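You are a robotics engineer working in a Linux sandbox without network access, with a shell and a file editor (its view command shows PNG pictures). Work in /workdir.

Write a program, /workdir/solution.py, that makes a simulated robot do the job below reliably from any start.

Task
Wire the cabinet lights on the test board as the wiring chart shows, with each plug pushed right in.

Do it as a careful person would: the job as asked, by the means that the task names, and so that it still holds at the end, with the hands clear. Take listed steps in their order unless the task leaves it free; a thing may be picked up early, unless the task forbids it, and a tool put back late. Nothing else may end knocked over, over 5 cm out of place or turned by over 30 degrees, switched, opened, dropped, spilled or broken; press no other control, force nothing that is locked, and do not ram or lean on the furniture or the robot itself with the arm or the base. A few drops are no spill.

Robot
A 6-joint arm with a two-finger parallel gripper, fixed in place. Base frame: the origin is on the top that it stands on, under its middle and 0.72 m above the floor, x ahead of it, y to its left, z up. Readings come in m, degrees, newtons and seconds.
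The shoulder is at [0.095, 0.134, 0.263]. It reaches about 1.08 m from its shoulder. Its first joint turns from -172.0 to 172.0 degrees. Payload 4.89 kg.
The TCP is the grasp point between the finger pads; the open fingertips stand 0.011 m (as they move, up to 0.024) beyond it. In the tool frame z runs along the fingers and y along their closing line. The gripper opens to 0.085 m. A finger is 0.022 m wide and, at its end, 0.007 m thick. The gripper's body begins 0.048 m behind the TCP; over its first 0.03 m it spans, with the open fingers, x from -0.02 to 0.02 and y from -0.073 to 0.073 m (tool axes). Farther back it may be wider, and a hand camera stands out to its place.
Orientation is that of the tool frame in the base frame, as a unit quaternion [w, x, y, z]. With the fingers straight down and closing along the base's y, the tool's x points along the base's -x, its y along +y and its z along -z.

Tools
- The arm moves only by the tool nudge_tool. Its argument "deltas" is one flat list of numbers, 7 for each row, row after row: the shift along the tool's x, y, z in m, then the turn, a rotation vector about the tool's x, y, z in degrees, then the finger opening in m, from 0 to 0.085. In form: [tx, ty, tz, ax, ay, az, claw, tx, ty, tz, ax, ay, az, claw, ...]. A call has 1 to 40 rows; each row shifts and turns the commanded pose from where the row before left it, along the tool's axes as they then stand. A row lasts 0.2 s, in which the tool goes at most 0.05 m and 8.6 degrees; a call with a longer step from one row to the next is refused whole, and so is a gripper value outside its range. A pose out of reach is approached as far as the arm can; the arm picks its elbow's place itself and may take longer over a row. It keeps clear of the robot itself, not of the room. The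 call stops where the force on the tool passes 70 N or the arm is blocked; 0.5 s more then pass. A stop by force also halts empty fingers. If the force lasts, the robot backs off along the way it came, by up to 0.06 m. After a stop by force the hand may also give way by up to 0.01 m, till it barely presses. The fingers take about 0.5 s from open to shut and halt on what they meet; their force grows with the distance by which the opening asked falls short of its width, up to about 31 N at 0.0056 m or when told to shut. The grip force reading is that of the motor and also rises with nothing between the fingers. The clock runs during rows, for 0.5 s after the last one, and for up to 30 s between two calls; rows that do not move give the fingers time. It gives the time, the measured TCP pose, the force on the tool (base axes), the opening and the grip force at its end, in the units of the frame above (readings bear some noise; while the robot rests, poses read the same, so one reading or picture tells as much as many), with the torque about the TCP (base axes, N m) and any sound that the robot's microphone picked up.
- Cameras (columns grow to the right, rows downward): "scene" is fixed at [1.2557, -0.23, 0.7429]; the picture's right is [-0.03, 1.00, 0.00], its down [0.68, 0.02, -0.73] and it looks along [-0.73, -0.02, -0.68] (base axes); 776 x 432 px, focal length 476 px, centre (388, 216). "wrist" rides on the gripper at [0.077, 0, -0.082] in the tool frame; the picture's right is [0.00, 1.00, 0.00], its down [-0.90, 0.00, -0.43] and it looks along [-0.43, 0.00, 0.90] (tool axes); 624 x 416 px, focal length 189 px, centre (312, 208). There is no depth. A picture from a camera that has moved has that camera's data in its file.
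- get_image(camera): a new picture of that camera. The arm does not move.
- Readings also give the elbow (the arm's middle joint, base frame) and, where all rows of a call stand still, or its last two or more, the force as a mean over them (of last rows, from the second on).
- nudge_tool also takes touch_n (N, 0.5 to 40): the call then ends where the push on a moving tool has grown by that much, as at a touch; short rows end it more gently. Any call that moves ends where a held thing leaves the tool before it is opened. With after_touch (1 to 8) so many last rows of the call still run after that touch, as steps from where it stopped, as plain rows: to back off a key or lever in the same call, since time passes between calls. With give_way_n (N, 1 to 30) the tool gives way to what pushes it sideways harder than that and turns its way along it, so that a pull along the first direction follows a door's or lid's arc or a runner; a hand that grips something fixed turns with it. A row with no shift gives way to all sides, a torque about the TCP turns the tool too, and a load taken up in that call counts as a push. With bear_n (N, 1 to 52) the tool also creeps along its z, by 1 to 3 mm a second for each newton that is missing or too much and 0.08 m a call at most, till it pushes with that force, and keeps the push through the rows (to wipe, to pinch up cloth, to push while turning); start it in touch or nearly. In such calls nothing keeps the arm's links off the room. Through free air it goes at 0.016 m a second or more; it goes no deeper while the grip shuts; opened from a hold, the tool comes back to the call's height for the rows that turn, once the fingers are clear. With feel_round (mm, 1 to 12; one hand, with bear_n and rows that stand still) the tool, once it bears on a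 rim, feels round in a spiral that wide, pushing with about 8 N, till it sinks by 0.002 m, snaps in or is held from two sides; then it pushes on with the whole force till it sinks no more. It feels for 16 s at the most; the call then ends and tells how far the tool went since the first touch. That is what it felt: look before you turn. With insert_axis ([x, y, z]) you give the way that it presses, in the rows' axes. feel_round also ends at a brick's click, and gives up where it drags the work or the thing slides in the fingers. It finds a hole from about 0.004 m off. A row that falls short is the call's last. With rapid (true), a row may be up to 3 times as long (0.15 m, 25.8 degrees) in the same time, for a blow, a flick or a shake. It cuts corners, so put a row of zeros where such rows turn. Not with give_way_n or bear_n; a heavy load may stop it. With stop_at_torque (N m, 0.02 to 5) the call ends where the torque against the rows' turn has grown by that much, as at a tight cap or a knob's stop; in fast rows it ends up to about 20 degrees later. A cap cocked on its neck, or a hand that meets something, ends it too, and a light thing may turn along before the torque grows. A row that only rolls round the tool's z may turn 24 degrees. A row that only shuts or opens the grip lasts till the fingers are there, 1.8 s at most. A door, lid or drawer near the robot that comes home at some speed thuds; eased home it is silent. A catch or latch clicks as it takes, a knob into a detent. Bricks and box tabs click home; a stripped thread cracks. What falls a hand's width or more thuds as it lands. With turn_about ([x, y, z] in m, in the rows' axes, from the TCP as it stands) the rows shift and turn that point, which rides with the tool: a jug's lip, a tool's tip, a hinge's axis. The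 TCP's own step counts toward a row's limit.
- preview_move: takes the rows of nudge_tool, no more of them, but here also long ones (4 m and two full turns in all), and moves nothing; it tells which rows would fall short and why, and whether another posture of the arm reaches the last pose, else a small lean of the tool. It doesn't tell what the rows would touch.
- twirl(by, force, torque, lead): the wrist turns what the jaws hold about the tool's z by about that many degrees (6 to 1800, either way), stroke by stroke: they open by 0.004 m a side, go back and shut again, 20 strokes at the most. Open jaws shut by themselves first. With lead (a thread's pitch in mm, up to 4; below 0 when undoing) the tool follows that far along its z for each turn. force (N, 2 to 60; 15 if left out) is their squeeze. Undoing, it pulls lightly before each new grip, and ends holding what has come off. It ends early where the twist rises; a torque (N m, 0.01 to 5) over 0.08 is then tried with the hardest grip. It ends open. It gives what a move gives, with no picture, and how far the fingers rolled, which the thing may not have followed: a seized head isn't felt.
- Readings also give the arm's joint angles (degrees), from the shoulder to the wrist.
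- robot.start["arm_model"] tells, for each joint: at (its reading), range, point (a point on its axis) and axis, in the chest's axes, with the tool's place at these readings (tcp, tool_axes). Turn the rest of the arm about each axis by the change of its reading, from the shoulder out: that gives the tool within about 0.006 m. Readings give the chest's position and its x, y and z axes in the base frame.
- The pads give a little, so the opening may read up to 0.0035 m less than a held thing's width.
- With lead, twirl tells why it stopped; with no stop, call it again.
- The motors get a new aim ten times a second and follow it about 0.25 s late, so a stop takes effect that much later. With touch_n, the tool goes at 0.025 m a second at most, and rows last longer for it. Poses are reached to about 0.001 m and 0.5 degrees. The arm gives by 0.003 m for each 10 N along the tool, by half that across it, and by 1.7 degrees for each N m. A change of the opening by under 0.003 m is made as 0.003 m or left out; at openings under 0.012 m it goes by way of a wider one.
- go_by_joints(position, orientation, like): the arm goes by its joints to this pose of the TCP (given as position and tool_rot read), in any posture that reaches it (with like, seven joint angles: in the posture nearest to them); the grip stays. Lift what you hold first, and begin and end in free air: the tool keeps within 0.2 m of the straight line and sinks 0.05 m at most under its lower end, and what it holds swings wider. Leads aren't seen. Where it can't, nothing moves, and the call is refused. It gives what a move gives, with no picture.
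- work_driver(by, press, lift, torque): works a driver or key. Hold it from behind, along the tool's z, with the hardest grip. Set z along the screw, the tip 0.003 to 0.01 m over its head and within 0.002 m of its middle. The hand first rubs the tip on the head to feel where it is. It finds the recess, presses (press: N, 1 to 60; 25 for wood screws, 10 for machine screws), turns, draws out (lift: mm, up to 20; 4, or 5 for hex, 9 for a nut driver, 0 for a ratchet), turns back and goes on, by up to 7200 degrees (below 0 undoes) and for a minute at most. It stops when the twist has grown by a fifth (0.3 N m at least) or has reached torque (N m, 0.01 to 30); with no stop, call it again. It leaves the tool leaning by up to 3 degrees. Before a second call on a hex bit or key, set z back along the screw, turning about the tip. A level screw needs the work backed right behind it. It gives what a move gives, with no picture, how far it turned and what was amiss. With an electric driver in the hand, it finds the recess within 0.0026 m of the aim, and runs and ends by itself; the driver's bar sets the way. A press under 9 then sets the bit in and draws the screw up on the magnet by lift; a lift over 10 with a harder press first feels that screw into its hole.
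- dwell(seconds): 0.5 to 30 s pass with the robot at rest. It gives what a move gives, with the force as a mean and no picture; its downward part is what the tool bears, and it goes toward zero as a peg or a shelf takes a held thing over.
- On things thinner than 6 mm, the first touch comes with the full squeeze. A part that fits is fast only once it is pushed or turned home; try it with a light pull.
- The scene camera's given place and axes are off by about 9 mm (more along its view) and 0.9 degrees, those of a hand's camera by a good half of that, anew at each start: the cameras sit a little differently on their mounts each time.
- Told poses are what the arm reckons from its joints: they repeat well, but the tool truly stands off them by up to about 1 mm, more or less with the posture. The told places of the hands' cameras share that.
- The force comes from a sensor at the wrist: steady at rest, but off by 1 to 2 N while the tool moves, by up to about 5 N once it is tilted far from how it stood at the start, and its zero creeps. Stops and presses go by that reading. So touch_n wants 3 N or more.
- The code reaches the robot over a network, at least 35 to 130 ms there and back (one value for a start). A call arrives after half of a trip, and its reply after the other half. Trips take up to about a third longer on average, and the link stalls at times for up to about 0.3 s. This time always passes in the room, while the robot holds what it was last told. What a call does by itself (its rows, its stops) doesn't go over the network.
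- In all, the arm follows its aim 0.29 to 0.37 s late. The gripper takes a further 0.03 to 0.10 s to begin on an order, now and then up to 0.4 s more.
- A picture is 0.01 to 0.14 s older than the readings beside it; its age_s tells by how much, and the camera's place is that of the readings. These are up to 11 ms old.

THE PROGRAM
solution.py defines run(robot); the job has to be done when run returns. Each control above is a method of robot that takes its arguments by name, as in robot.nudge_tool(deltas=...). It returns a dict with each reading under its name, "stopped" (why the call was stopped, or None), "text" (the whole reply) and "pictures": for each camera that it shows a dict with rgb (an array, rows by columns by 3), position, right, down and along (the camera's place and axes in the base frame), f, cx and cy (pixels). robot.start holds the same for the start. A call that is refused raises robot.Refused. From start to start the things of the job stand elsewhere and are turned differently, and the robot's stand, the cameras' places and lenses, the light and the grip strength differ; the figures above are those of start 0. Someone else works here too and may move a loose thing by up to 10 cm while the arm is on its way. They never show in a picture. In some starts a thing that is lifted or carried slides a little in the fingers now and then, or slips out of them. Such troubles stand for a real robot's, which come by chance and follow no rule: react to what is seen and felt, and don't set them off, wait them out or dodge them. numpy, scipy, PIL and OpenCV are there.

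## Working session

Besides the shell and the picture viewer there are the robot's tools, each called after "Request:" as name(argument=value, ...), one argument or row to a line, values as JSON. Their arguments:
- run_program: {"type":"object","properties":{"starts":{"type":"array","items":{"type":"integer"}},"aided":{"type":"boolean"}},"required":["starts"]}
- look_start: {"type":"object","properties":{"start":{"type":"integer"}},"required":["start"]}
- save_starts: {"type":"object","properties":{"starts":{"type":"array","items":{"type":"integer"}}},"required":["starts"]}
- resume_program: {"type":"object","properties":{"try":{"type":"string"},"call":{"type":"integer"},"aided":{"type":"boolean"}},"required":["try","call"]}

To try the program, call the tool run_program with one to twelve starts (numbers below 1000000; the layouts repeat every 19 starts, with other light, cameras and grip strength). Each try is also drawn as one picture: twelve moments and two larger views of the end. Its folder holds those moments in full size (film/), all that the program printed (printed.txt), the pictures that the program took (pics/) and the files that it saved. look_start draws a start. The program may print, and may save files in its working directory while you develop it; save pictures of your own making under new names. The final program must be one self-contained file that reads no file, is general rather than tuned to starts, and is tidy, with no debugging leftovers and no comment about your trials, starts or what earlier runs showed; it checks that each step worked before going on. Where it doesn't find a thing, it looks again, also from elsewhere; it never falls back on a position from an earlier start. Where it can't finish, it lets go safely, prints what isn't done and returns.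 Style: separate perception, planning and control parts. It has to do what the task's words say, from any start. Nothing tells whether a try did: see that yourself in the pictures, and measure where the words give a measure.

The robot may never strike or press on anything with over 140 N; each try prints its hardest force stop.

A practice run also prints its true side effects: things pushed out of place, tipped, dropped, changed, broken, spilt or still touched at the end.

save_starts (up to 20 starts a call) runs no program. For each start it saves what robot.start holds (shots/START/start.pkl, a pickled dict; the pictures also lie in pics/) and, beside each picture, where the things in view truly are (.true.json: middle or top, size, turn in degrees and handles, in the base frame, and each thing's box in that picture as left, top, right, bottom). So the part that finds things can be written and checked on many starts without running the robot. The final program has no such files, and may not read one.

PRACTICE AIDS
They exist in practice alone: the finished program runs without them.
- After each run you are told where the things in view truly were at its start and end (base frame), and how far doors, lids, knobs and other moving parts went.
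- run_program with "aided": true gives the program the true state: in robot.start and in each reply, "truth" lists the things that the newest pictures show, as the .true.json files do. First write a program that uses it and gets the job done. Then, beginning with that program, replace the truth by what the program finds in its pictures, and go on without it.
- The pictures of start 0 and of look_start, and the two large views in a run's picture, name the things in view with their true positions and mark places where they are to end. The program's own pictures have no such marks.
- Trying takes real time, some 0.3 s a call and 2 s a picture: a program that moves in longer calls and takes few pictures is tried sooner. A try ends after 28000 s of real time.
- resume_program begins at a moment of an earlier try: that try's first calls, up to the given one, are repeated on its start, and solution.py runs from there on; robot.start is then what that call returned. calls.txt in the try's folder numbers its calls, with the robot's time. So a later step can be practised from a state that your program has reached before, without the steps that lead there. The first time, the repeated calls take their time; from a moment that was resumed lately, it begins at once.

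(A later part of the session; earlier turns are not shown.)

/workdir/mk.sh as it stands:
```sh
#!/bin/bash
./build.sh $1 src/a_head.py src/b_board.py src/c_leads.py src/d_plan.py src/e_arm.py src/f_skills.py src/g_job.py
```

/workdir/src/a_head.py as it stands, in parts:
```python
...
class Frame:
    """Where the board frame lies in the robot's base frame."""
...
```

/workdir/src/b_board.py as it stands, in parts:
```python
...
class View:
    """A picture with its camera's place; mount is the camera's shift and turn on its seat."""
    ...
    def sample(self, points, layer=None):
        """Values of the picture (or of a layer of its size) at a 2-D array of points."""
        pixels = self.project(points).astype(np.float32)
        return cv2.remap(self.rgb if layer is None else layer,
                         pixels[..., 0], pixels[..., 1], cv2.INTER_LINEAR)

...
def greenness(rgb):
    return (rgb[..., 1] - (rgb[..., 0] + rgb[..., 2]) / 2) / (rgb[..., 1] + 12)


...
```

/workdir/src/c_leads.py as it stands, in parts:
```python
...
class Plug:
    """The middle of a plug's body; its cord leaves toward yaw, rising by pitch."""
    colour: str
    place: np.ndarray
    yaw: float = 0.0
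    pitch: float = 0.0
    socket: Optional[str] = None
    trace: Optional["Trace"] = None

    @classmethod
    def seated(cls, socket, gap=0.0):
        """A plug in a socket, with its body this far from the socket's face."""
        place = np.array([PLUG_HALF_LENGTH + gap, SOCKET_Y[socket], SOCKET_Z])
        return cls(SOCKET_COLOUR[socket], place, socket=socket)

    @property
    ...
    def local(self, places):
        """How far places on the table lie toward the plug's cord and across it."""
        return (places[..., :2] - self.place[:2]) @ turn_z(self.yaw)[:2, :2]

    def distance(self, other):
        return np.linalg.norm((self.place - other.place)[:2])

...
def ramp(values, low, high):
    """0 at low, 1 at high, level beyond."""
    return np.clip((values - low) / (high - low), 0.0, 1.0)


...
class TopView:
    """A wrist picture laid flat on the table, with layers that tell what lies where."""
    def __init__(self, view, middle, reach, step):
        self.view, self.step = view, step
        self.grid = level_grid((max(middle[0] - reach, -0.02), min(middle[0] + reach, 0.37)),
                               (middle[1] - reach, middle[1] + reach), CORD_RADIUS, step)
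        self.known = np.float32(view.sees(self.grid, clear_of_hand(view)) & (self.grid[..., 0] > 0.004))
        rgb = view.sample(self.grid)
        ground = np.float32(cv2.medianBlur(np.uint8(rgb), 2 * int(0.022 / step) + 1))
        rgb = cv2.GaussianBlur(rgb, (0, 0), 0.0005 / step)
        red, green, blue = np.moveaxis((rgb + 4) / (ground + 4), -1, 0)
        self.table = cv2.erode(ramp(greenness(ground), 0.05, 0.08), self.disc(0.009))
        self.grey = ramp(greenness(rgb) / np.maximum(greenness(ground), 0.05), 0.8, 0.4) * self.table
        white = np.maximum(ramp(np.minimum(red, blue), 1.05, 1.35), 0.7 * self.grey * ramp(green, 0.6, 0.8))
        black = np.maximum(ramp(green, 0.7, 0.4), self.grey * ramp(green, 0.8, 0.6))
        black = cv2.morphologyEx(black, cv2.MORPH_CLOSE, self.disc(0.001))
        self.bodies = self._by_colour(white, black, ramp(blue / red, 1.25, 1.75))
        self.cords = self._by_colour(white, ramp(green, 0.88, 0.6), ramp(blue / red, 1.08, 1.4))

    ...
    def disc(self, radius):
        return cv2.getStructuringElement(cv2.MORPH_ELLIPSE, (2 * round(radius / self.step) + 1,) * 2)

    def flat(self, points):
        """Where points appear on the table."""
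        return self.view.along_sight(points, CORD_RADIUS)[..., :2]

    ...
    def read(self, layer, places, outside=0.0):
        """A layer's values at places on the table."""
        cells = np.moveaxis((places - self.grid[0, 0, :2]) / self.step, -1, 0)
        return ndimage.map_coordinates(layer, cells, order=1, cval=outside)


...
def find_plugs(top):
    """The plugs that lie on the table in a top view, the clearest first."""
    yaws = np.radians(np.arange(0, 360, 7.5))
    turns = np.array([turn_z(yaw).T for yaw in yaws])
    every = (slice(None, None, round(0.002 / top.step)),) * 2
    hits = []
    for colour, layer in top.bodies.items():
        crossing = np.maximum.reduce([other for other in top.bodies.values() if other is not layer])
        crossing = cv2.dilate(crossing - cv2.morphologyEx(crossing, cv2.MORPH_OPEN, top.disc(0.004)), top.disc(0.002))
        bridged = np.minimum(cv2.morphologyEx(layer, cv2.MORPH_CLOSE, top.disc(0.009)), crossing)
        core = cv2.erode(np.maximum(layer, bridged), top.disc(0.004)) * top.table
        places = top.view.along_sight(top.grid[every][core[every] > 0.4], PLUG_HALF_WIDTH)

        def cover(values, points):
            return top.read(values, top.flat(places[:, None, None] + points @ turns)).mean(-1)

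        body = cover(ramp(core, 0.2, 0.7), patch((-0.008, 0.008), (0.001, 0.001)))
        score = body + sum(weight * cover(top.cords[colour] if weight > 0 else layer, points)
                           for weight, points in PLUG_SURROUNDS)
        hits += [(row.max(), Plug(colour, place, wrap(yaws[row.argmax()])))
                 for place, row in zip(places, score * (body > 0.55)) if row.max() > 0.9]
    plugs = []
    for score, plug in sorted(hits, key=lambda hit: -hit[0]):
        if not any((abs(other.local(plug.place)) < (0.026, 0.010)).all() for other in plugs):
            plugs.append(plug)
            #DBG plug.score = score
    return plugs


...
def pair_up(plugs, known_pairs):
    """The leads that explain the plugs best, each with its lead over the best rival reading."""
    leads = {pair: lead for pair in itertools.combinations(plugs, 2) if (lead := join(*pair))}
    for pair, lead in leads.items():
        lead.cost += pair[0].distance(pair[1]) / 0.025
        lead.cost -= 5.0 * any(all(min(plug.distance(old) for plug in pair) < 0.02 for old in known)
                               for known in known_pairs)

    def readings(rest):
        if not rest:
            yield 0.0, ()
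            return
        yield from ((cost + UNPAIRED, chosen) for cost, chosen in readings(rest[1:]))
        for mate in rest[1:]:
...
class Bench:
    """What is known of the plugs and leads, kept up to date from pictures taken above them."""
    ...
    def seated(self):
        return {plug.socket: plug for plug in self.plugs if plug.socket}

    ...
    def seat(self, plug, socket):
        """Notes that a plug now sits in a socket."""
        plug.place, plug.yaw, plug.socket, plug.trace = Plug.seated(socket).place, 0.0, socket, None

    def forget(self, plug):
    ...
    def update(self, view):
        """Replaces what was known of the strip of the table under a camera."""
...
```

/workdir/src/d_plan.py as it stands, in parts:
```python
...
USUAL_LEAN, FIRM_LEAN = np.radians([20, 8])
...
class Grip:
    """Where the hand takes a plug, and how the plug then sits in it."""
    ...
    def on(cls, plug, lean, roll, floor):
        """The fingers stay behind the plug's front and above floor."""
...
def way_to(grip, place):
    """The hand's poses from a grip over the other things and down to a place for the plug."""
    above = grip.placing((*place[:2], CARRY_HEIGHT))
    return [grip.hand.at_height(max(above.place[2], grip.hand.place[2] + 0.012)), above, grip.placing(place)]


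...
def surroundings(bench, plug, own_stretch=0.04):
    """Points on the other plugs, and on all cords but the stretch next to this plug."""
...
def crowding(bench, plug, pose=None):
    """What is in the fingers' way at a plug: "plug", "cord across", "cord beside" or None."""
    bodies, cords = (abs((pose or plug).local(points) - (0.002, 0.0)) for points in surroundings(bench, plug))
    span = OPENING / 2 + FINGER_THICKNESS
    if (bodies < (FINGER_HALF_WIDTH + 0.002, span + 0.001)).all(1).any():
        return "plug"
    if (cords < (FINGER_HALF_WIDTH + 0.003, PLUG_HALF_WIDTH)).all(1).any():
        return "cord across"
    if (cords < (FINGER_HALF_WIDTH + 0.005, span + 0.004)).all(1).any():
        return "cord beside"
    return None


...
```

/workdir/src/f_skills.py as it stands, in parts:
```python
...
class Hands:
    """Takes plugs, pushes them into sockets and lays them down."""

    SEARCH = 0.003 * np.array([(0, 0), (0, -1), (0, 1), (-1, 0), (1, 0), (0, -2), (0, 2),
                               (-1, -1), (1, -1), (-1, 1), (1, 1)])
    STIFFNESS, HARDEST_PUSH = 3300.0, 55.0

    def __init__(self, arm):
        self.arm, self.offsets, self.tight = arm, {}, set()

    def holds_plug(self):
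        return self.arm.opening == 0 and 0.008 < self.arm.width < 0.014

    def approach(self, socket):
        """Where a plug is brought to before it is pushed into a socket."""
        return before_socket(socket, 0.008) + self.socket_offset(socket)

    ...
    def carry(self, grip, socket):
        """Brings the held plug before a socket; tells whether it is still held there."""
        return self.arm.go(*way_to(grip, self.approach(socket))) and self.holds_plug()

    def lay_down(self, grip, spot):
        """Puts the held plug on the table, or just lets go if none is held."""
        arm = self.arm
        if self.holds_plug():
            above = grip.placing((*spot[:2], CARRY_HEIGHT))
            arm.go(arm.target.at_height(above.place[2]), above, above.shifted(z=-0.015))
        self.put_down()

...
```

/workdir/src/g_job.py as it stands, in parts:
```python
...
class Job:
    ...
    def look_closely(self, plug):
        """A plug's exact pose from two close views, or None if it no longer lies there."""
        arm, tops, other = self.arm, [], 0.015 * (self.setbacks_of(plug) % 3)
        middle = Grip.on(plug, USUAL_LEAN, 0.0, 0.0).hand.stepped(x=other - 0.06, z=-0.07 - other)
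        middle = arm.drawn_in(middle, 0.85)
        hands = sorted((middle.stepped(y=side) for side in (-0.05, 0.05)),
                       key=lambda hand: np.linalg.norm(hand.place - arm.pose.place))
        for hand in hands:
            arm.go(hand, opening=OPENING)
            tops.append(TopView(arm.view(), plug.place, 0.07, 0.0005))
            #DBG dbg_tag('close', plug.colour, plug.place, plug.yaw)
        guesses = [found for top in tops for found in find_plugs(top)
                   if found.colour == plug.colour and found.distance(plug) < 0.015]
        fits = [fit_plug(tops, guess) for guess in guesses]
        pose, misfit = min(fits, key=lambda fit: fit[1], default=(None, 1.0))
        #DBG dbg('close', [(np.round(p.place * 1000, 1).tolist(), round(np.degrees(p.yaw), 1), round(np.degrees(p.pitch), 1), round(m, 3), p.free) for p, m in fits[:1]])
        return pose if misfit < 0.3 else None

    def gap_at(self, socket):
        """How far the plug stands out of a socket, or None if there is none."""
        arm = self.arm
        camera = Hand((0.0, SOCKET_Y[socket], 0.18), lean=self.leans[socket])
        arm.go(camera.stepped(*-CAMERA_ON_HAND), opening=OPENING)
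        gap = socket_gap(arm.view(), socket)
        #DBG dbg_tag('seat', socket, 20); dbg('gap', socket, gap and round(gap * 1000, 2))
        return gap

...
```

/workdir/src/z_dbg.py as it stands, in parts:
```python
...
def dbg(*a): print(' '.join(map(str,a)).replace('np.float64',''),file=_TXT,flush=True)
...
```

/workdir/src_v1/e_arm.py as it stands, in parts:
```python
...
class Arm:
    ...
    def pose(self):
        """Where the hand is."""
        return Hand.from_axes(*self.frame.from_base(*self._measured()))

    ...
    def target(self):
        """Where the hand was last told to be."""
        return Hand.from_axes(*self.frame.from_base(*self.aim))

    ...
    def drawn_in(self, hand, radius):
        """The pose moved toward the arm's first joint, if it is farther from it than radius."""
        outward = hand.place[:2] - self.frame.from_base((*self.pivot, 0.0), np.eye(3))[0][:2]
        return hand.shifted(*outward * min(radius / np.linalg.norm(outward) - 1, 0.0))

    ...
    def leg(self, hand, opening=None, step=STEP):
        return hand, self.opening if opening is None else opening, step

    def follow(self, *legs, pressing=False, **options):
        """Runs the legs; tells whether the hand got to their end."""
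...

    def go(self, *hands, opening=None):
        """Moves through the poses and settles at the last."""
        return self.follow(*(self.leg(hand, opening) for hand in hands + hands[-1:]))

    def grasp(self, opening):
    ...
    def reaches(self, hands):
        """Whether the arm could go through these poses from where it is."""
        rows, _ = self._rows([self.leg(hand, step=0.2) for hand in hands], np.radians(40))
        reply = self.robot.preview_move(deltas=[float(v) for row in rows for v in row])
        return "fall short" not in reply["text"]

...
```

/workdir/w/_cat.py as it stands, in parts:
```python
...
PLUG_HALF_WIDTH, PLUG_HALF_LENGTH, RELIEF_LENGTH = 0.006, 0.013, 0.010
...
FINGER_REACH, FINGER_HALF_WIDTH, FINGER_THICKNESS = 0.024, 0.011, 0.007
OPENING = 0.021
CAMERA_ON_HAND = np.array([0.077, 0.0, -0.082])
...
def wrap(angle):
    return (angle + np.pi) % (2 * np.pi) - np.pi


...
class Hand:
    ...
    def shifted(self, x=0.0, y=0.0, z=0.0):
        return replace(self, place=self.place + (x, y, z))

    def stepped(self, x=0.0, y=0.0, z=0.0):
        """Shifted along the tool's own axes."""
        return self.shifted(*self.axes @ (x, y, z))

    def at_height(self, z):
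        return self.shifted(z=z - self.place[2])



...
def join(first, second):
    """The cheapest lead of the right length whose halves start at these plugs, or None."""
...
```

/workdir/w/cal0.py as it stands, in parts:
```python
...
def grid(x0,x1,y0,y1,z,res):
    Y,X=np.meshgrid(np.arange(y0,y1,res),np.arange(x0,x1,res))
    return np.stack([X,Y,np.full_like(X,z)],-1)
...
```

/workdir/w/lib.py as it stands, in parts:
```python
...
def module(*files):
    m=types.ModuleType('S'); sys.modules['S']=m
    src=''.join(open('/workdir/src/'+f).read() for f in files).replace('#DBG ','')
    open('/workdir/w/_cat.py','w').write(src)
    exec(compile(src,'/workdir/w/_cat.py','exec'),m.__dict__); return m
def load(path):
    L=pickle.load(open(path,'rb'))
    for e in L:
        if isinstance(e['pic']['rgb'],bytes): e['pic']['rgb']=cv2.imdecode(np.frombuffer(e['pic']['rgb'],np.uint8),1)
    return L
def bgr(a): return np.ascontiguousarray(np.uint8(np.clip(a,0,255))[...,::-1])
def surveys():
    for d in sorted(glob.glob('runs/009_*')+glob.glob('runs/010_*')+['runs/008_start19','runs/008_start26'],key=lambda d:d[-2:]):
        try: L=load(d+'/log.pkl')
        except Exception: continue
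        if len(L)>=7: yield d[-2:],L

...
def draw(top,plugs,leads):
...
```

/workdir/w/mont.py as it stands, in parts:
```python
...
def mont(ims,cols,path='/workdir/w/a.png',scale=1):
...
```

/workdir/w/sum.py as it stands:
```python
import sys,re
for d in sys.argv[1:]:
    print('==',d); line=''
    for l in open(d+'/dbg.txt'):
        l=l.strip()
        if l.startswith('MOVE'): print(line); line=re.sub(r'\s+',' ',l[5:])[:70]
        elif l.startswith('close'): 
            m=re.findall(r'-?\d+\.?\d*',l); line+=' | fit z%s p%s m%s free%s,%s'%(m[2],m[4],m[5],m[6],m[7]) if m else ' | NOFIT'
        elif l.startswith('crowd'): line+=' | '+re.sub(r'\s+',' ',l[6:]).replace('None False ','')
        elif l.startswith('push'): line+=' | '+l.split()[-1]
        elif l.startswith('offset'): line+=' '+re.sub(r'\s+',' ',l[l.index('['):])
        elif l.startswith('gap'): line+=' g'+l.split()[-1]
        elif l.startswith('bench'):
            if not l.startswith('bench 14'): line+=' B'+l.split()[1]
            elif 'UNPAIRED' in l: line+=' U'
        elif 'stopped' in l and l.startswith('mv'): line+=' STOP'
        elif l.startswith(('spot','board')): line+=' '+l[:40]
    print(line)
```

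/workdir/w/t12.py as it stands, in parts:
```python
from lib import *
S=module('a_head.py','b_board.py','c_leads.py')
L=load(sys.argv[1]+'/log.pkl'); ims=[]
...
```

View /workdir/w/a.png

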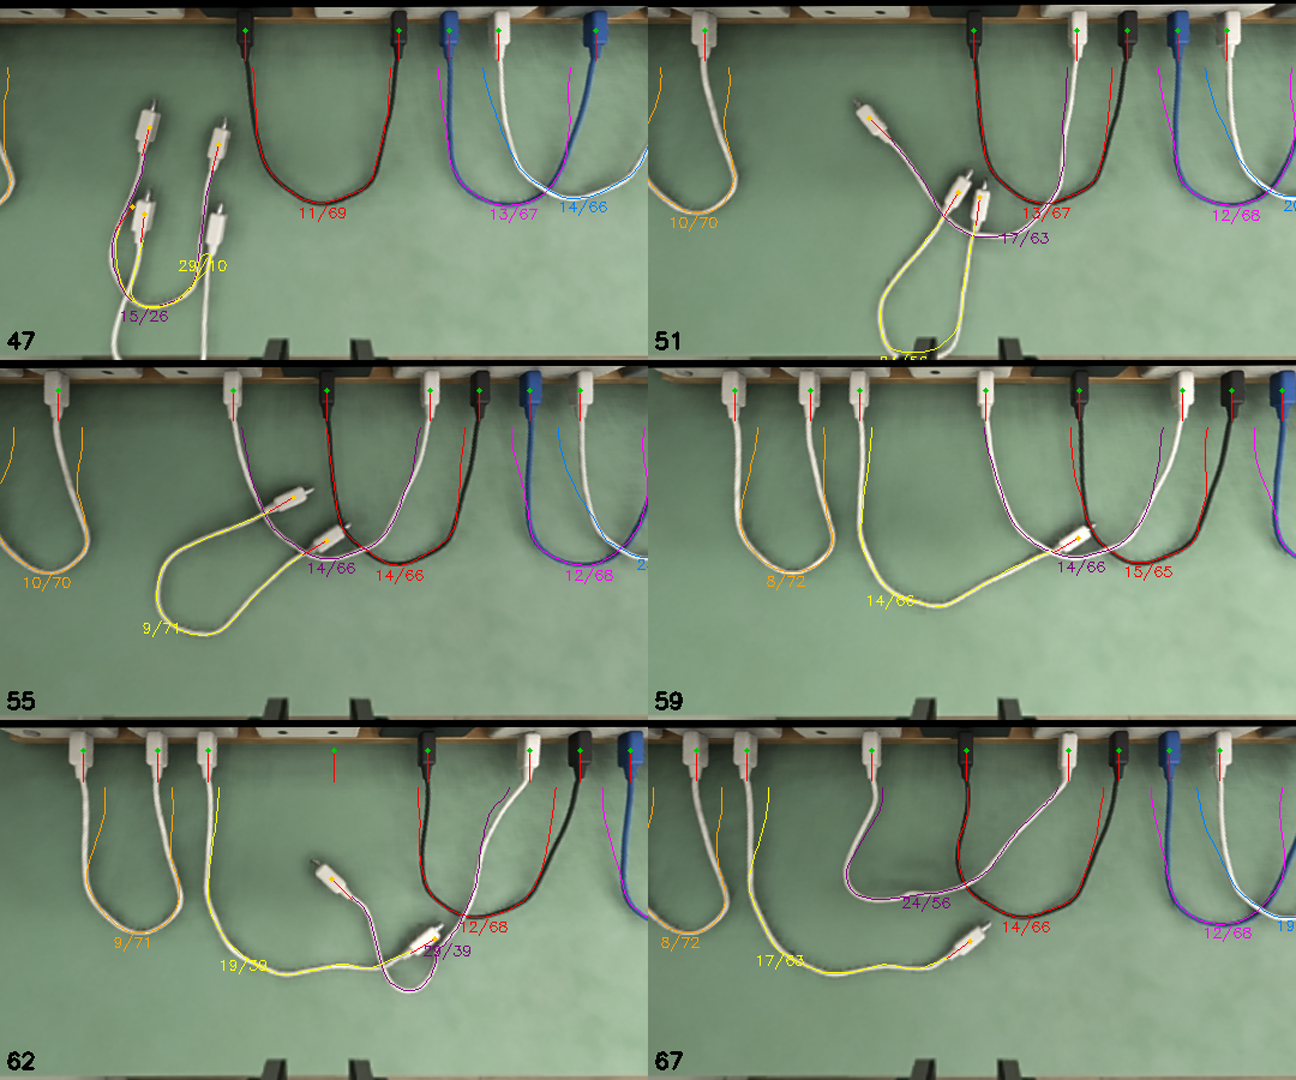

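```bash
cd /workdir; cat > w/wid.py <<'E'
import sys,re,glob,numpy as np
for d in sys.argv[1:]:
    out=[]; prev=0.02; L=[l for l in open(d+'/dbg.txt')]; F=[]
    for i,l in enumerate(L):
        m=re.search(r'F \[(.*?)\] w ([\d.]+)',l)
        if m:
            w=float(m[2])
            if w<0.016 and prev>0.019:
                m2=re.search(r'F \[(.*?)\] w ([\d.]+)',L[i+1])
                f=np.linalg.norm([float(v) for v in m2[1].split(',')]) if m2 else -1
                out.append('%.1f'%(w*1000)+('(%.0fN)'%f if f>3 else ''))
            prev=w
    print(d[-2:],' '.join(out))
E
python3 w/wid.py runs/015_* runs/016_*; grep -n "MOVE 15.6" -A22 runs/016_start74/dbg.txt | cut -c1-170; grep -n "cord beside" -A8 runs/016_start61/dbg.txt | head -9 | cut -c1-200
```

```text
51 11.9 11.9 11.9 11.9 11.9 11.9 11.9 11.9 11.9 11.9 11.9 15.7 11.9 11.9 11.9
54 12.0 12.0 12.0 12.0 12.0 12.0 12.0 12.0 12.0 12.0 12.0 12.0 12.0 12.0
57 12.1 12.1 12.1 12.1 12.1 12.1 12.1 12.1 12.1 12.1 12.1 12.1 12.1 12.1
64 12.1 12.1 12.1 12.1 12.1 12.1 12.1 12.1 12.1 12.1 12.1 12.3 12.1 15.6 12.1
59 12.0 12.0 12.0 12.0 12.0 12.0 12.0 12.0 12.0 12.5 12.0 12.0 12.0 12.0
60 12.0 12.0 12.0 12.0 12.0 12.0 12.0 12.0 12.0 12.0 12.0 12.0 12.0 12.0
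61 12.1 12.1 12.1 12.1 12.1 12.1 12.1 12.1 12.1 12.1 12.1 12.1 12.1 12.1
62 12.0 12.0 12.0 12.0 12.0 12.0 12.0 12.0 12.0 12.0 12.0 12.0 12.0 15.7 12.0
63 12.1 12.1 12.1 12.1 12.1 12.1 12.1 12.1 12.1 12.1 12.1 12.1 12.1 12.1(35N) 12.1 12.1 12.1(8N)
74 12.0 12.0 12.0 12.0 12.0 12.0 12.0 12.0 12.0 12.0 12.0 12.0 12.0 12.0 12.0
368:MOVE 15.6 white [0.122 0.152 0.006] 45 E in
369-  mv t356.7 [216.6, 169.6, 73.2] ylr 45.2 19.7 -0.0 off [0.0, 0.4, 0.1] F [-0.7, 1.3, 0.5] w 0.0208  
370-  pic 56 wrist
371-  mv t358.1 [192.0, 191.6, 72.7] ylr 45.1 19.6 0.0 off [46.1, -48.3, -0.4] F [-0.2, 1.0, -0.7] w 0.0208  
372-  pic 57 wrist
373-close [([123.4, 154.9, 7.8], (42.5), (12.6), (0.054), ((7.8), (12.6)))]
374-crowd plug True [8. 0.]
375-  mv t362.0 [123.8, 155.2, 44.9] ylr 42.5 -4.5 -0.0 off [-0.1, -0.2, -0.7] F [-0.5, 0.2, 0.2] w 0.0208  
376-  mv t363.6 [124.8, 156.2, 30.7] ylr 42.5 -4.5 -0.0 off [-0.0, -0.1, 1.1] F [-2.1, 0.5, 2.0] w 0.0208  
377-  mv t364.7 [125.2, 156.2, 30.7] ylr 42.5 -4.5 -0.0 off [0.4, -0.0, 0.7] F [-0.4, -0.2, 2.3] w 0.012  
378-  mv t367.2 [38.1, 294.7, 47.8] ylr -0.1 8.3 0.1 off [0.1, -0.2, -0.3] F [-1.0, 0.6, -0.5] w 0.012  
379-  mv t368.3 [33.3, 295.0, 48.3] ylr -0.1 8.3 0.1 off [0.3, 0.1, 0.2] F [-0.0, 0.5, -0.4] w 0.012  
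380-  mv t369.9 [33.0, 294.7, 48.7] ylr -0.3 7.3 0.2 off [7.9, -0.2, 0.5] F [16.1, 1.7, -1.3] w 0.012  
381-push E in [0. 0.] missed
382-  mv t371.3 [32.9, 294.4, 45.6] ylr -0.0 7.9 -0.2 off [-0.1, -0.5, 0.5] F [-0.9, 1.1, 0.3] w 0.012  
383-  mv t373.0 [30.2, 294.5, 46.1] ylr -0.2 7.3 -0.2 off [5.2, -0.2, 0.8] F [9.1, -0.1, -0.1] w 0.012  
384-push E in [ 0.    -0.003] missed
385-  mv t374.3 [33.5, 294.5, 45.6] ylr -0.0 7.9 -0.4 off [-0.3, -0.2, 0.3] F [-1.0, 0.4, -0.3] w 0.012  
386-  mv t375.7 [33.1, 295.1, 51.4] ylr -0.0 7.8 -0.2 off [0.0, 0.2, 0.3] F [-0.0, 0.3, -1.2] w 0.012  
387-  mv t377.4 [32.8, 295.1, 52.2] ylr -0.2 6.8 -0.2 off [7.7, 0.1, 1.0] F [15.9, 1.7, -2.8] w 0.012  
388-push E in [0.    0.003] missed
389-  mv t378.5 [33.3, 291.9, 47.8] ylr -0.2 8.0 0.2 off [0.3, 0.0, -0.3] F [1.1, 2.0, -1.5] w 0.012  
390-  mv t380.2 [32.9, 291.8, 48.4] ylr -0.4 7.1 0.2 off [7.8, -0.1, 0.4] F [16.5, 2.9, -0.7] w 0.012  
403:crowd cord beside False [8. 0.]
404-  mv t437.7 [127.9, -105.7, 45.2] ylr 3.0 8.1 -0.0 off [0.4, 0.2, 0.1] F [0.3, -1.0, 1.3] w 0.0207  
405-  mv t439.3 [126.9, -106.1, 35.0] ylr 3.0 8.2 -0.1 off [1.7, -0.0, 5.7] F [-0.3, -0.9, 2.9] w 0.0211 stopped in row 4: the force on the tool changed by as much as was asked; the commanded pose now
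406-  mv t440.4 [127.0, -106.3, 36.2] ylr 3.0 8.1 -0.0 off [-0.0, -0.2, 0.2] F [0.2, -0.3, 1.3] w 0.0207  
407-  mv t441.4 [127.1, -106.3, 36.2] ylr 3.0 8.1 -0.0 off [0.1, -0.1, 0.1] F [0.3, -0.3, 1.3] w 0.0207  
408-  mv t442.5 [131.5, -105.8, 75.4] ylr 3.0 8.1 -0.0 off [-1.2, 0.0, -0.3] F [0.0, -0.4, 1.1] w 0.0207  
409-  mv t444.3 [171.4, -132.3, 183.5] ylr -0.2 -0.2 0.1 off [-0.6, -0.8, 0.5] F [0.2, 0.9, 0.2] w 0.0207  
410-  pic 62 wrist
411-bench 14 bla POWER SUPPLY out-DIMMER power 5/75 | blu DIMMER sensor-MOTION SENSOR out 5/75 | whi B in-A out 4/15 | whi C in-B out 4/76 | whi DIMMER stove-D in 7/73 | whi D out-E in 5/75 | whi A in
```

```bash
cd /workdir; for r in 59 62; do grep -E "^bench 13" -B1 runs/016_start$r/dbg.txt | cut -c1-20,200-330| tr '\n' ';'; echo; done; cat > w/v5.py <<'E'
from lib import *
S=module('a_head.py','b_board.py','c_leads.py')
ims=[]
for a in sys.argv[1:]:
    d,k=a.split(':'); k=int(k); e=load(glob.glob('runs/*'+d)[0]+'/log.pkl')[k]; b=S.Bench()
    b.plugs=[S.Plug.seated(s) for s in e['tag'][1]]
    b.update(S.View(e['pic'],S.Frame(*e['frame']),e['mount']))
    im=draw(b.top,b.plugs,b.leads)[:280,130:-130].copy(); cv2.putText(im,a,(5,270),0,0.5,(0,0,0),1); ims.append(im)
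    print(a,[(p.colour[:3],np.round(p.place[:2]*1000).astype(int).tolist(),round(float(p.score),2)) for p in b.loose])
mont(ims,2,scale=1.25)
E
n=$(grep -E "^bench 13" -B1 runs/016_start59/dbg.txt | head -1 | awk '{print $2}'); m=$(grep -E "^bench 13" -B1 runs/016_start62/dbg.txt | head -1 | awk '{print $2}'); python3 w/v5.py 016_start59:$n 016_start62:$m 016_start74:55 016_start63:47
```

```text
  pic 27 wrist;bench 13 bla (80,-87or'];--;  pic 29 wrist;bench 13 bla (80,-86or'];--;  pic 30 wrist;bench 13 bla (80,-86nsor'];--;  pic 31 wrist;bench 13 bla (80,-86sor'];
  pic 59 wrist;bench 13 blu DIMMER wer'];--;  pic 60 wrist;bench 13 blu DIMMER er'];
016_start59:27 [('bla', [80, -87], 1.7), ('whi', [98, -134], 1.7), ('whi', [126, 150], 1.67), ('bla', [114, -37], 1.65), ('whi', [120, 211], 1.63), ('whi', [59, 281], 1.61)]
016_start62:59 []
016_start74:55 [('whi', [122, 152], 1.65), ('whi', [141, 137], 1.31)]
016_start63:47 [('whi', [100, -162], 1.7), ('whi', [86, -219], 1.69), ('whi', [157, -223], 1.66), ('whi', [151, -233], 1.11)]
```

View /workdir/w/a.png

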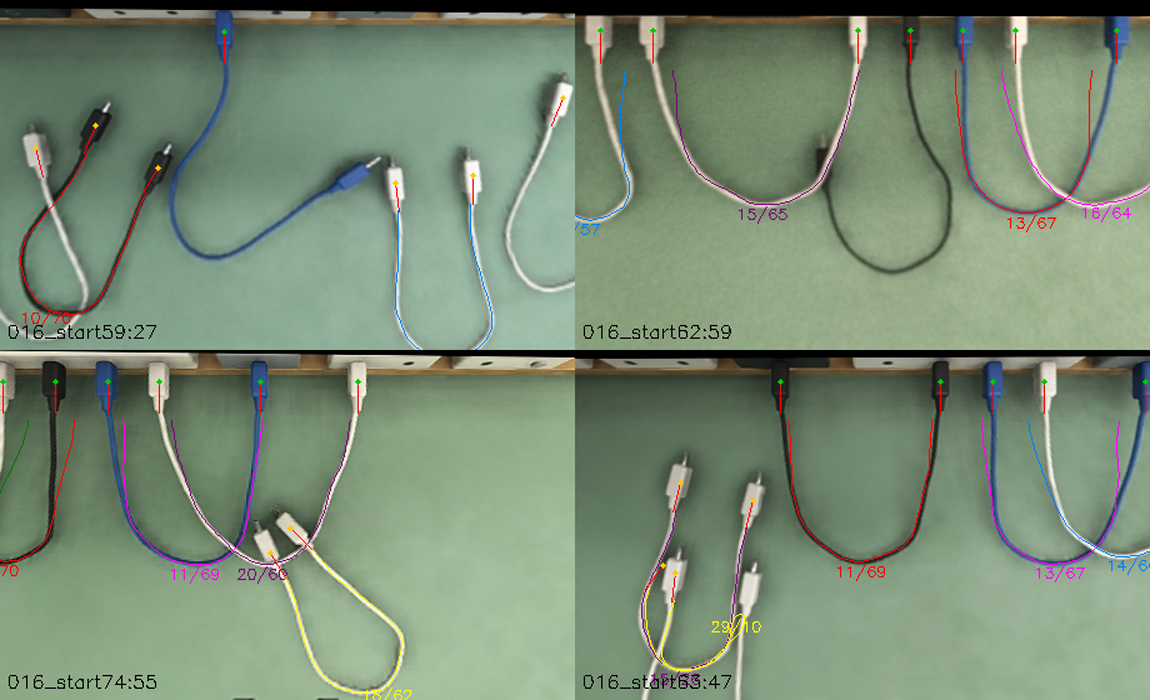

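```bash
cd /workdir; cat > w/t12.py <<'E'
from lib import *
S=module('a_head.py','b_board.py','c_leads.py')
ims=[]
for d,k,x,y,colour in [('016_start59',27,0.120,0.115,'blue'),('016_start59',29,0.120,0.115,'blue'),('016_start62',59,0.11,-0.083,'black'),('016_start63',47,0.155,-0.228,'white')]:
    e=load('runs/'+d+'/log.pkl')[k]; v=S.View(e['pic'],S.Frame(*e['frame']),e['mount'])
    top=S.TopView(v,v.place,0.36,0.001)
    i,j=np.round((np.array([x,y])-top.grid[0,0,:2])/0.001).astype(int)
    sl=(slice(i-35,i+35),slice(j-35,j+35))
    layer=top.bodies[colour]
    crossing = np.maximum.reduce([other for other in top.bodies.values() if other is not layer])
    crossing = cv2.dilate(crossing - cv2.morphologyEx(crossing, cv2.MORPH_OPEN, top.disc(0.004)), top.disc(0.002))
    bridged = np.minimum(cv2.morphologyEx(layer, cv2.MORPH_CLOSE, top.disc(0.009)), crossing)
    core = cv2.erode(np.maximum(layer, bridged), top.disc(0.004)) * top.table
    g=lambda a:cv2.cvtColor(np.uint8(255*np.clip(a[sl],0,1)),cv2.COLOR_GRAY2BGR)
    ims+=[bgr(v.sample(top.grid))[sl],g(layer),g(top.table),g(crossing),g(np.maximum(layer,bridged)),g(core)]
    rgb=v.sample(top.grid); print(S.greenness(rgb[i+25:i+30,j-5:j+5].mean((0,1))), rgb[i+25:i+30,j-5:j+5].mean((0,1)))
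mont([cv2.resize(i,None,fx=2,fy=2,interpolation=cv2.INTER_NEAREST) for i in ims],6,scale=1.0)
E
python3 w/t12.py
```

```text
0.13863996 [131.708 159.272 139.347]
0.14473416 [118.216 144.481 125.45 ]
0.15620671 [82.043 95.152 74.785]
0.05442581 [159.942 164.548 149.936]
```

View /workdir/w/a.png

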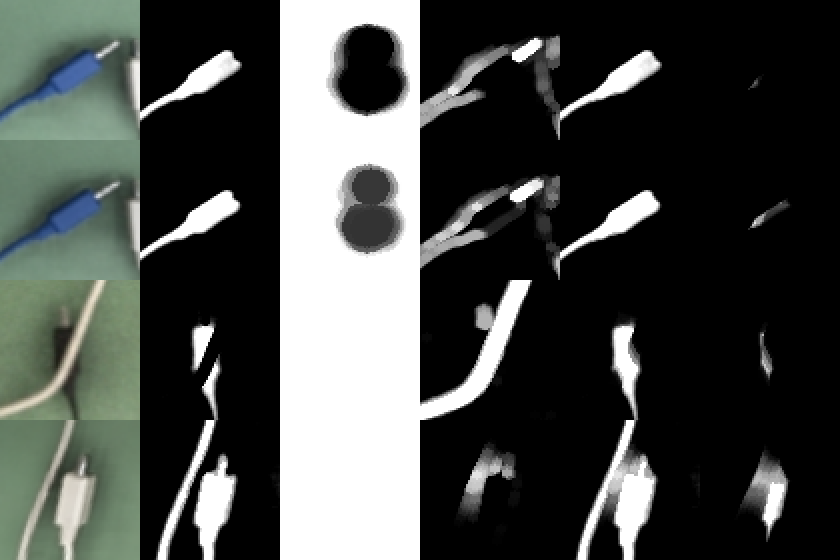

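```bash
cd /workdir; python3 - <<'E'
def sub(path, old, new):
    s=open(path).read()
    assert s.count(old)==1,(path,old,s.count(old))
    open(path,'w').write(s.replace(old,new))
sub('src/c_leads.py','''        self.table = cv2.erode(ramp(greenness(ground), 0.05, 0.08), self.disc(0.009))
''','''        table = cv2.morphologyEx(ramp(greenness(ground), 0.05, 0.08), cv2.MORPH_CLOSE,
                                 np.ones_like(self.disc(0.02)))
        self.table = cv2.erode(table, self.disc(0.009))
''')
sub('src/c_leads.py','''    socket: Optional[str] = None
    trace:''','''    doubt: float = 0.0
    socket: Optional[str] = None
    trace:''')
sub('src/c_leads.py','''        crossing = np.maximum.reduce([other for other in top.bodies.values() if other is not layer])
        crossing = cv2.dilate(crossing - cv2.morphologyEx(crossing, cv2.MORPH_OPEN, top.disc(0.004)), top.disc(0.002))
        bridged = np.minimum(cv2.morphologyEx(layer, cv2.MORPH_CLOSE, top.disc(0.009)), crossing)
        core = cv2.erode(np.maximum(layer, bridged), top.disc(0.004)) * top.table
''','''        core = cv2.erode(top.bridged(colour), top.disc(0.004)) * top.table
''')
sub('src/c_leads.py','''    def flat(self, points):
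''','''    def bridged(self, colour):
        """The bodies of one colour, filled in where cords of other colours lie across them."""
        own = self.bodies[colour]
        others = np.maximum.reduce([layer for layer in self.bodies.values() if layer is not own])
        cords = ramp(cv2.morphologyEx(others, cv2.MORPH_TOPHAT, self.disc(0.004)), 0.5, 0.9)
        filled = cv2.morphologyEx(own, cv2.MORPH_CLOSE, self.disc(0.009))
        return np.maximum(own, np.minimum(filled, cv2.dilate(cords, self.disc(0.002))))

    def flat(self, points):
''')
sub('src/c_leads.py','''        hits += [(row.max(), Plug(colour, place, wrap(yaws[row.argmax()])))
''','''        hits += [Plug(colour, place, wrap(yaws[row.argmax()]), doubt=1.7 - row.max())
''')
sub('src/c_leads.py','for score, plug in sorted(hits, key=lambda hit: -hit[0]):','for plug in sorted(hits, key=lambda hit: hit.doubt):')
sub('src/c_leads.py','#DBG plug.score = score','#DBG plug.score = 1.7 - plug.doubt')
sub('src/c_leads.py','''        lead.cost += pair[0].distance(pair[1]) / 0.025
''','''        lead.cost += pair[0].distance(pair[1]) / 0.025 + 40.0 * sum(plug.doubt ** 2 for plug in pair)
''')
sub('src/c_leads.py','''        plug.place, plug.yaw, plug.socket, plug.trace = Plug.seated(socket).place, 0.0, socket, None
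''','''        vars(plug).update(vars(Plug.seated(socket)))
''')

sub('src/d_plan.py','''    bodies, cords = (abs((pose or plug).local(points) - (0.002, 0.0)) for points in surroundings(bench, plug))
    span = OPENING / 2 + FINGER_THICKNESS
    if (bodies < (FINGER_HALF_WIDTH + 0.002, span + 0.001)).all(1).any():
        return "plug"
    if (cords < (FINGER_HALF_WIDTH + 0.003, PLUG_HALF_WIDTH)).all(1).any():
        return "cord across"
    if (cords < (FINGER_HALF_WIDTH + 0.005, span + 0.004)).all(1).any():
        return "cord beside"
''','''    def within(points, start, end, half_width):
        along, across = (pose or plug).local(points).T
        return ((along > start) & (along < end) & (abs(across) < half_width)).any()

    bodies, cords = surroundings(bench, plug)
    span = OPENING / 2 + FINGER_THICKNESS
    if within(bodies, -0.011, 0.015, span + 0.001):
        return "plug"
    if within(cords, -0.012, PLUG_HALF_LENGTH + RELIEF_LENGTH + 0.004, PLUG_HALF_WIDTH):
        return "cord across"
    if within(cords, -0.014, 0.018, span + 0.004):
        return "cord beside"
''')

sub('src/e_arm.py','''    def go(self, *hands, opening=None):
        """Moves through the poses and settles at the last."""
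        return self.follow(*(self.leg(hand, opening) for hand in hands + hands[-1:]))
''','''    def go(self, *hands, opening=None, **options):
        """Moves through the poses and settles at the last."""
        return self.follow(*(self.leg(hand, opening) for hand in hands + hands[-1:]), **options)

    def visit(self, hand):
        """Takes the open hand to a pose in free air; where the straight way leads out of
        reach, it finishes turning first."""
        if not self.go(hand, opening=OPENING):
            self.go(replace(hand, place=self.target.place), hand)
''')

sub('src/f_skills.py','STIFFNESS, HARDEST_PUSH = 3300.0, 55.0','STIFFNESS, HARDEST_PUSH, CORD_PULL = 3300.0, 55.0, 7.0')
sub('src/f_skills.py','''        """Brings the held plug before a socket; tells whether it is still held there."""
        return self.arm.go(*way_to(grip, self.approach(socket))) and self.holds_plug()
''','''        """Brings the held plug before a socket, or back again if a cord goes taut on the way."""
        arm, way = self.arm, way_to(grip, self.approach(socket))
        arrived = arm.go(*way, touch_n=self.CORD_PULL)
        if not arrived and self.holds_plug():
            arm.go(way[0].at_height(arm.target.place[2]), way[0])
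        return arrived and self.holds_plug()
''')
sub('src/f_skills.py','above, above.shifted(z=-0.015))','above, above.shifted(z=-0.015),\n                   touch_n=self.CORD_PULL)')

sub('src/g_job.py','''        middle = Grip.on(plug, USUAL_LEAN, 0.0, 0.0).hand.stepped(x=other - 0.06, z=-0.07 - other)
        middle = arm.drawn_in(middle, 0.85)
        hands = sorted((middle.stepped(y=side) for side in (-0.05, 0.05)),
                       key=lambda hand: np.linalg.norm(hand.place - arm.pose.place))
        for hand in hands:
            arm.go(hand, opening=OPENING)
''','''        for lean in (USUAL_LEAN, 0.0):
            middle = Grip.on(plug, lean, 0.0, 0.0).hand.stepped(x=other - 0.06, z=-0.07 - other)
            hands = sorted((arm.drawn_in(middle, 0.85).stepped(y=side) for side in (-0.05, 0.05)),
                           key=lambda hand: np.linalg.norm(hand.place - arm.pose.place))
            if arm.reaches(hands):
                break
        for hand in hands:
            arm.visit(hand)
''')
sub('src/g_job.py','        arm.go(camera.stepped(*-CAMERA_ON_HAND), opening=OPENING)\n','        arm.visit(camera.stepped(*-CAMERA_ON_HAND))\n')
E
./mk.sh dbg; python3 w/v5.py 016_start59:27 016_start62:59 016_start74:55 016_start63:47 014_start48:11 014_start48:15;  python3 w/t6.py | cut -c1-130
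```

```text
016_start59:27 [('bla', [80, -87], 1.7), ('whi', [98, -134], 1.69), ('whi', [126, 150], 1.67), ('bla', [114, -37], 1.65), ('whi', [120, 211], 1.63), ('whi', [59, 281], 1.61), ('blu', [120, 116], 1.56)]
016_start62:59 []
016_start74:55 [('whi', [122, 152], 1.65), ('whi', [137, 135], 1.54)]
016_start63:47 [('whi', [100, -162], 1.7), ('whi', [86, -219], 1.69), ('whi', [159, -223], 1.65), ('whi', [167, -164], 1.56)]
014_start48:11 [('whi', [80, -134], 1.69), ('bla', [124, -52], 1.69), ('whi', [64, 196], 1.67), ('blu', [100, 122], 1.65), ('bla', [92, 0], 1.62), ('whi', [55, 256], 1.61)]
014_start48:15 [('whi', [53, -184], 1.69), ('whi', [127, -282], 1.65), ('whi', [110, -404], 1.64), ('whi', [108, -343], 1.59), ('whi', [149, -225], 1.43), ('bla', [143, -235], 1.33)]
19 14 [] maxY 0.342 a6/74(59) u4/76(59) i40/40(62) i14/66(61) i16/64(61) i8/72(62) i18/62(62) 4.19
20 14 [] maxY 0.368 a12/68(60) u14/66(62) i19/61(61) i23/57(60) i15/65(61) i38/42(58) i17/63(59) 4.3
22 14 [] maxY 0.357 a5/75(60) u3/77(60) i6/74(57) i32/48(61) i24/56(33) i8/72(61) i8/72(57) 4.81
23 14 [] maxY 0.342 a13/67(61) u5/75(58) i7/44(61) i38/42(61) i17/63(60) i12/68(61) i18/62(61) 4.23
24 14 [] maxY 0.343 a14/66(65) u6/74(61) i5/75(56) i11/69(62) i22/8(60) i22/8(59) i12/68(61) 5.19
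25 14 [] maxY 0.350 a4/76(59) u3/77(60) i12/68(61) i26/54(59) i9/71(60) i13/50(62) i31/49(61) 4.31
26 14 [] maxY 0.364 a9/71(60) u7/73(61) i11/69(61) i8/72(61) i7/73(61) i14/66(59) i16/64(62) 3.36
27 14 [] maxY 0.325 a14/66(60) u5/75(60) i38/42(61) i32/48(63) i13/47(61) i30/50(59) i13/47(62) 4.02
28 14 [] maxY 0.330 a10/70(59) u12/68(62) i7/73(61) i6/74(56) i9/71(58) i11/69(61) i14/66(61) 4.79
29 14 [] maxY 0.363 a13/67(60) u3/77(61) i4/49(60) i24/49(55) i20/5(61) i17/63(61) i32/5(61) 5.14
31 14 [] maxY 0.270 a17/63(60) u6/74(59) i10/70(60) i15/65(61) i10/70(61) i17/63(61) i24/56(61) 4.27
32 14 [] maxY 0.399 a4/76(62) u3/77(61) i28/52(57) i10/70(63) i9/71(60) i30/50(60) i10/70(61) 5.0
33 14 [] maxY 0.361 a22/58(60) u3/77(61) i17/63(60) i8/72(56) i15/65(61) i12/68(59) i8/72(62) 3.73
35 14 [] maxY 0.338 a11/69(59) u2/78(61) i9/71(61) i32/48(57) i11/69(59) i22/58(72) i12/68(62) 4.5
37 14 [] maxY 0.369 a8/72(61) u2/78(61) i10/70(61) i13/67(55) i10/70(59) i11/69(67) i18/62(61) 4.37
40 14 [] maxY 0.337 a4/76(59) u7/73(59) i8/72(61) i14/66(56) i27/53(59) i10/70(61) i9/71(62) 4.34
```

```bash
cd /workdir; python3 - <<'E'
p='src/c_leads.py'; s=open(p).read()
s=s.replace('''        vars(plug).update(vars(Plug.seated(socket)))
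''','''        plug.place, plug.yaw, plug.doubt = Plug.seated(socket).place, 0.0, 0.0
        plug.socket, plug.trace = socket, None
''')
open(p,'w').write(s)
E
./mk.sh dbg; cat > w/s.sh <<'E'
#!/bin/bash
# only the unusual lines of each run
cd /workdir; python3 w/sum.py "$@" | sed 's/ 0.006\]/]/; s/fit z6.0 p-\?0.0 //; s/\[20. 0.\] | //; s/ free[-0-9.,]*//; s/^ spot.*=(//' | grep -v -E '^-?[0-9.]+ [a-z]+ \[[^]]*\] -?[0-9]+ [A-Za-z ]+ \| m0.[01][0-9]* \| (cord beside False )?(\[[0-9. ]*\] \| )?in \[[^]]*\] g-?0.[0-7][0-9]*$' | cut -c1-260
python3 w/wid.py "$@" | grep N
grep -H -o -E "'heard': '[^']*'" $(for d in "$@"; do echo $d/dbg.txt; done) | grep -v "'snap'"
E
chmod +x w/s.sh
```

```text
(no output)
```

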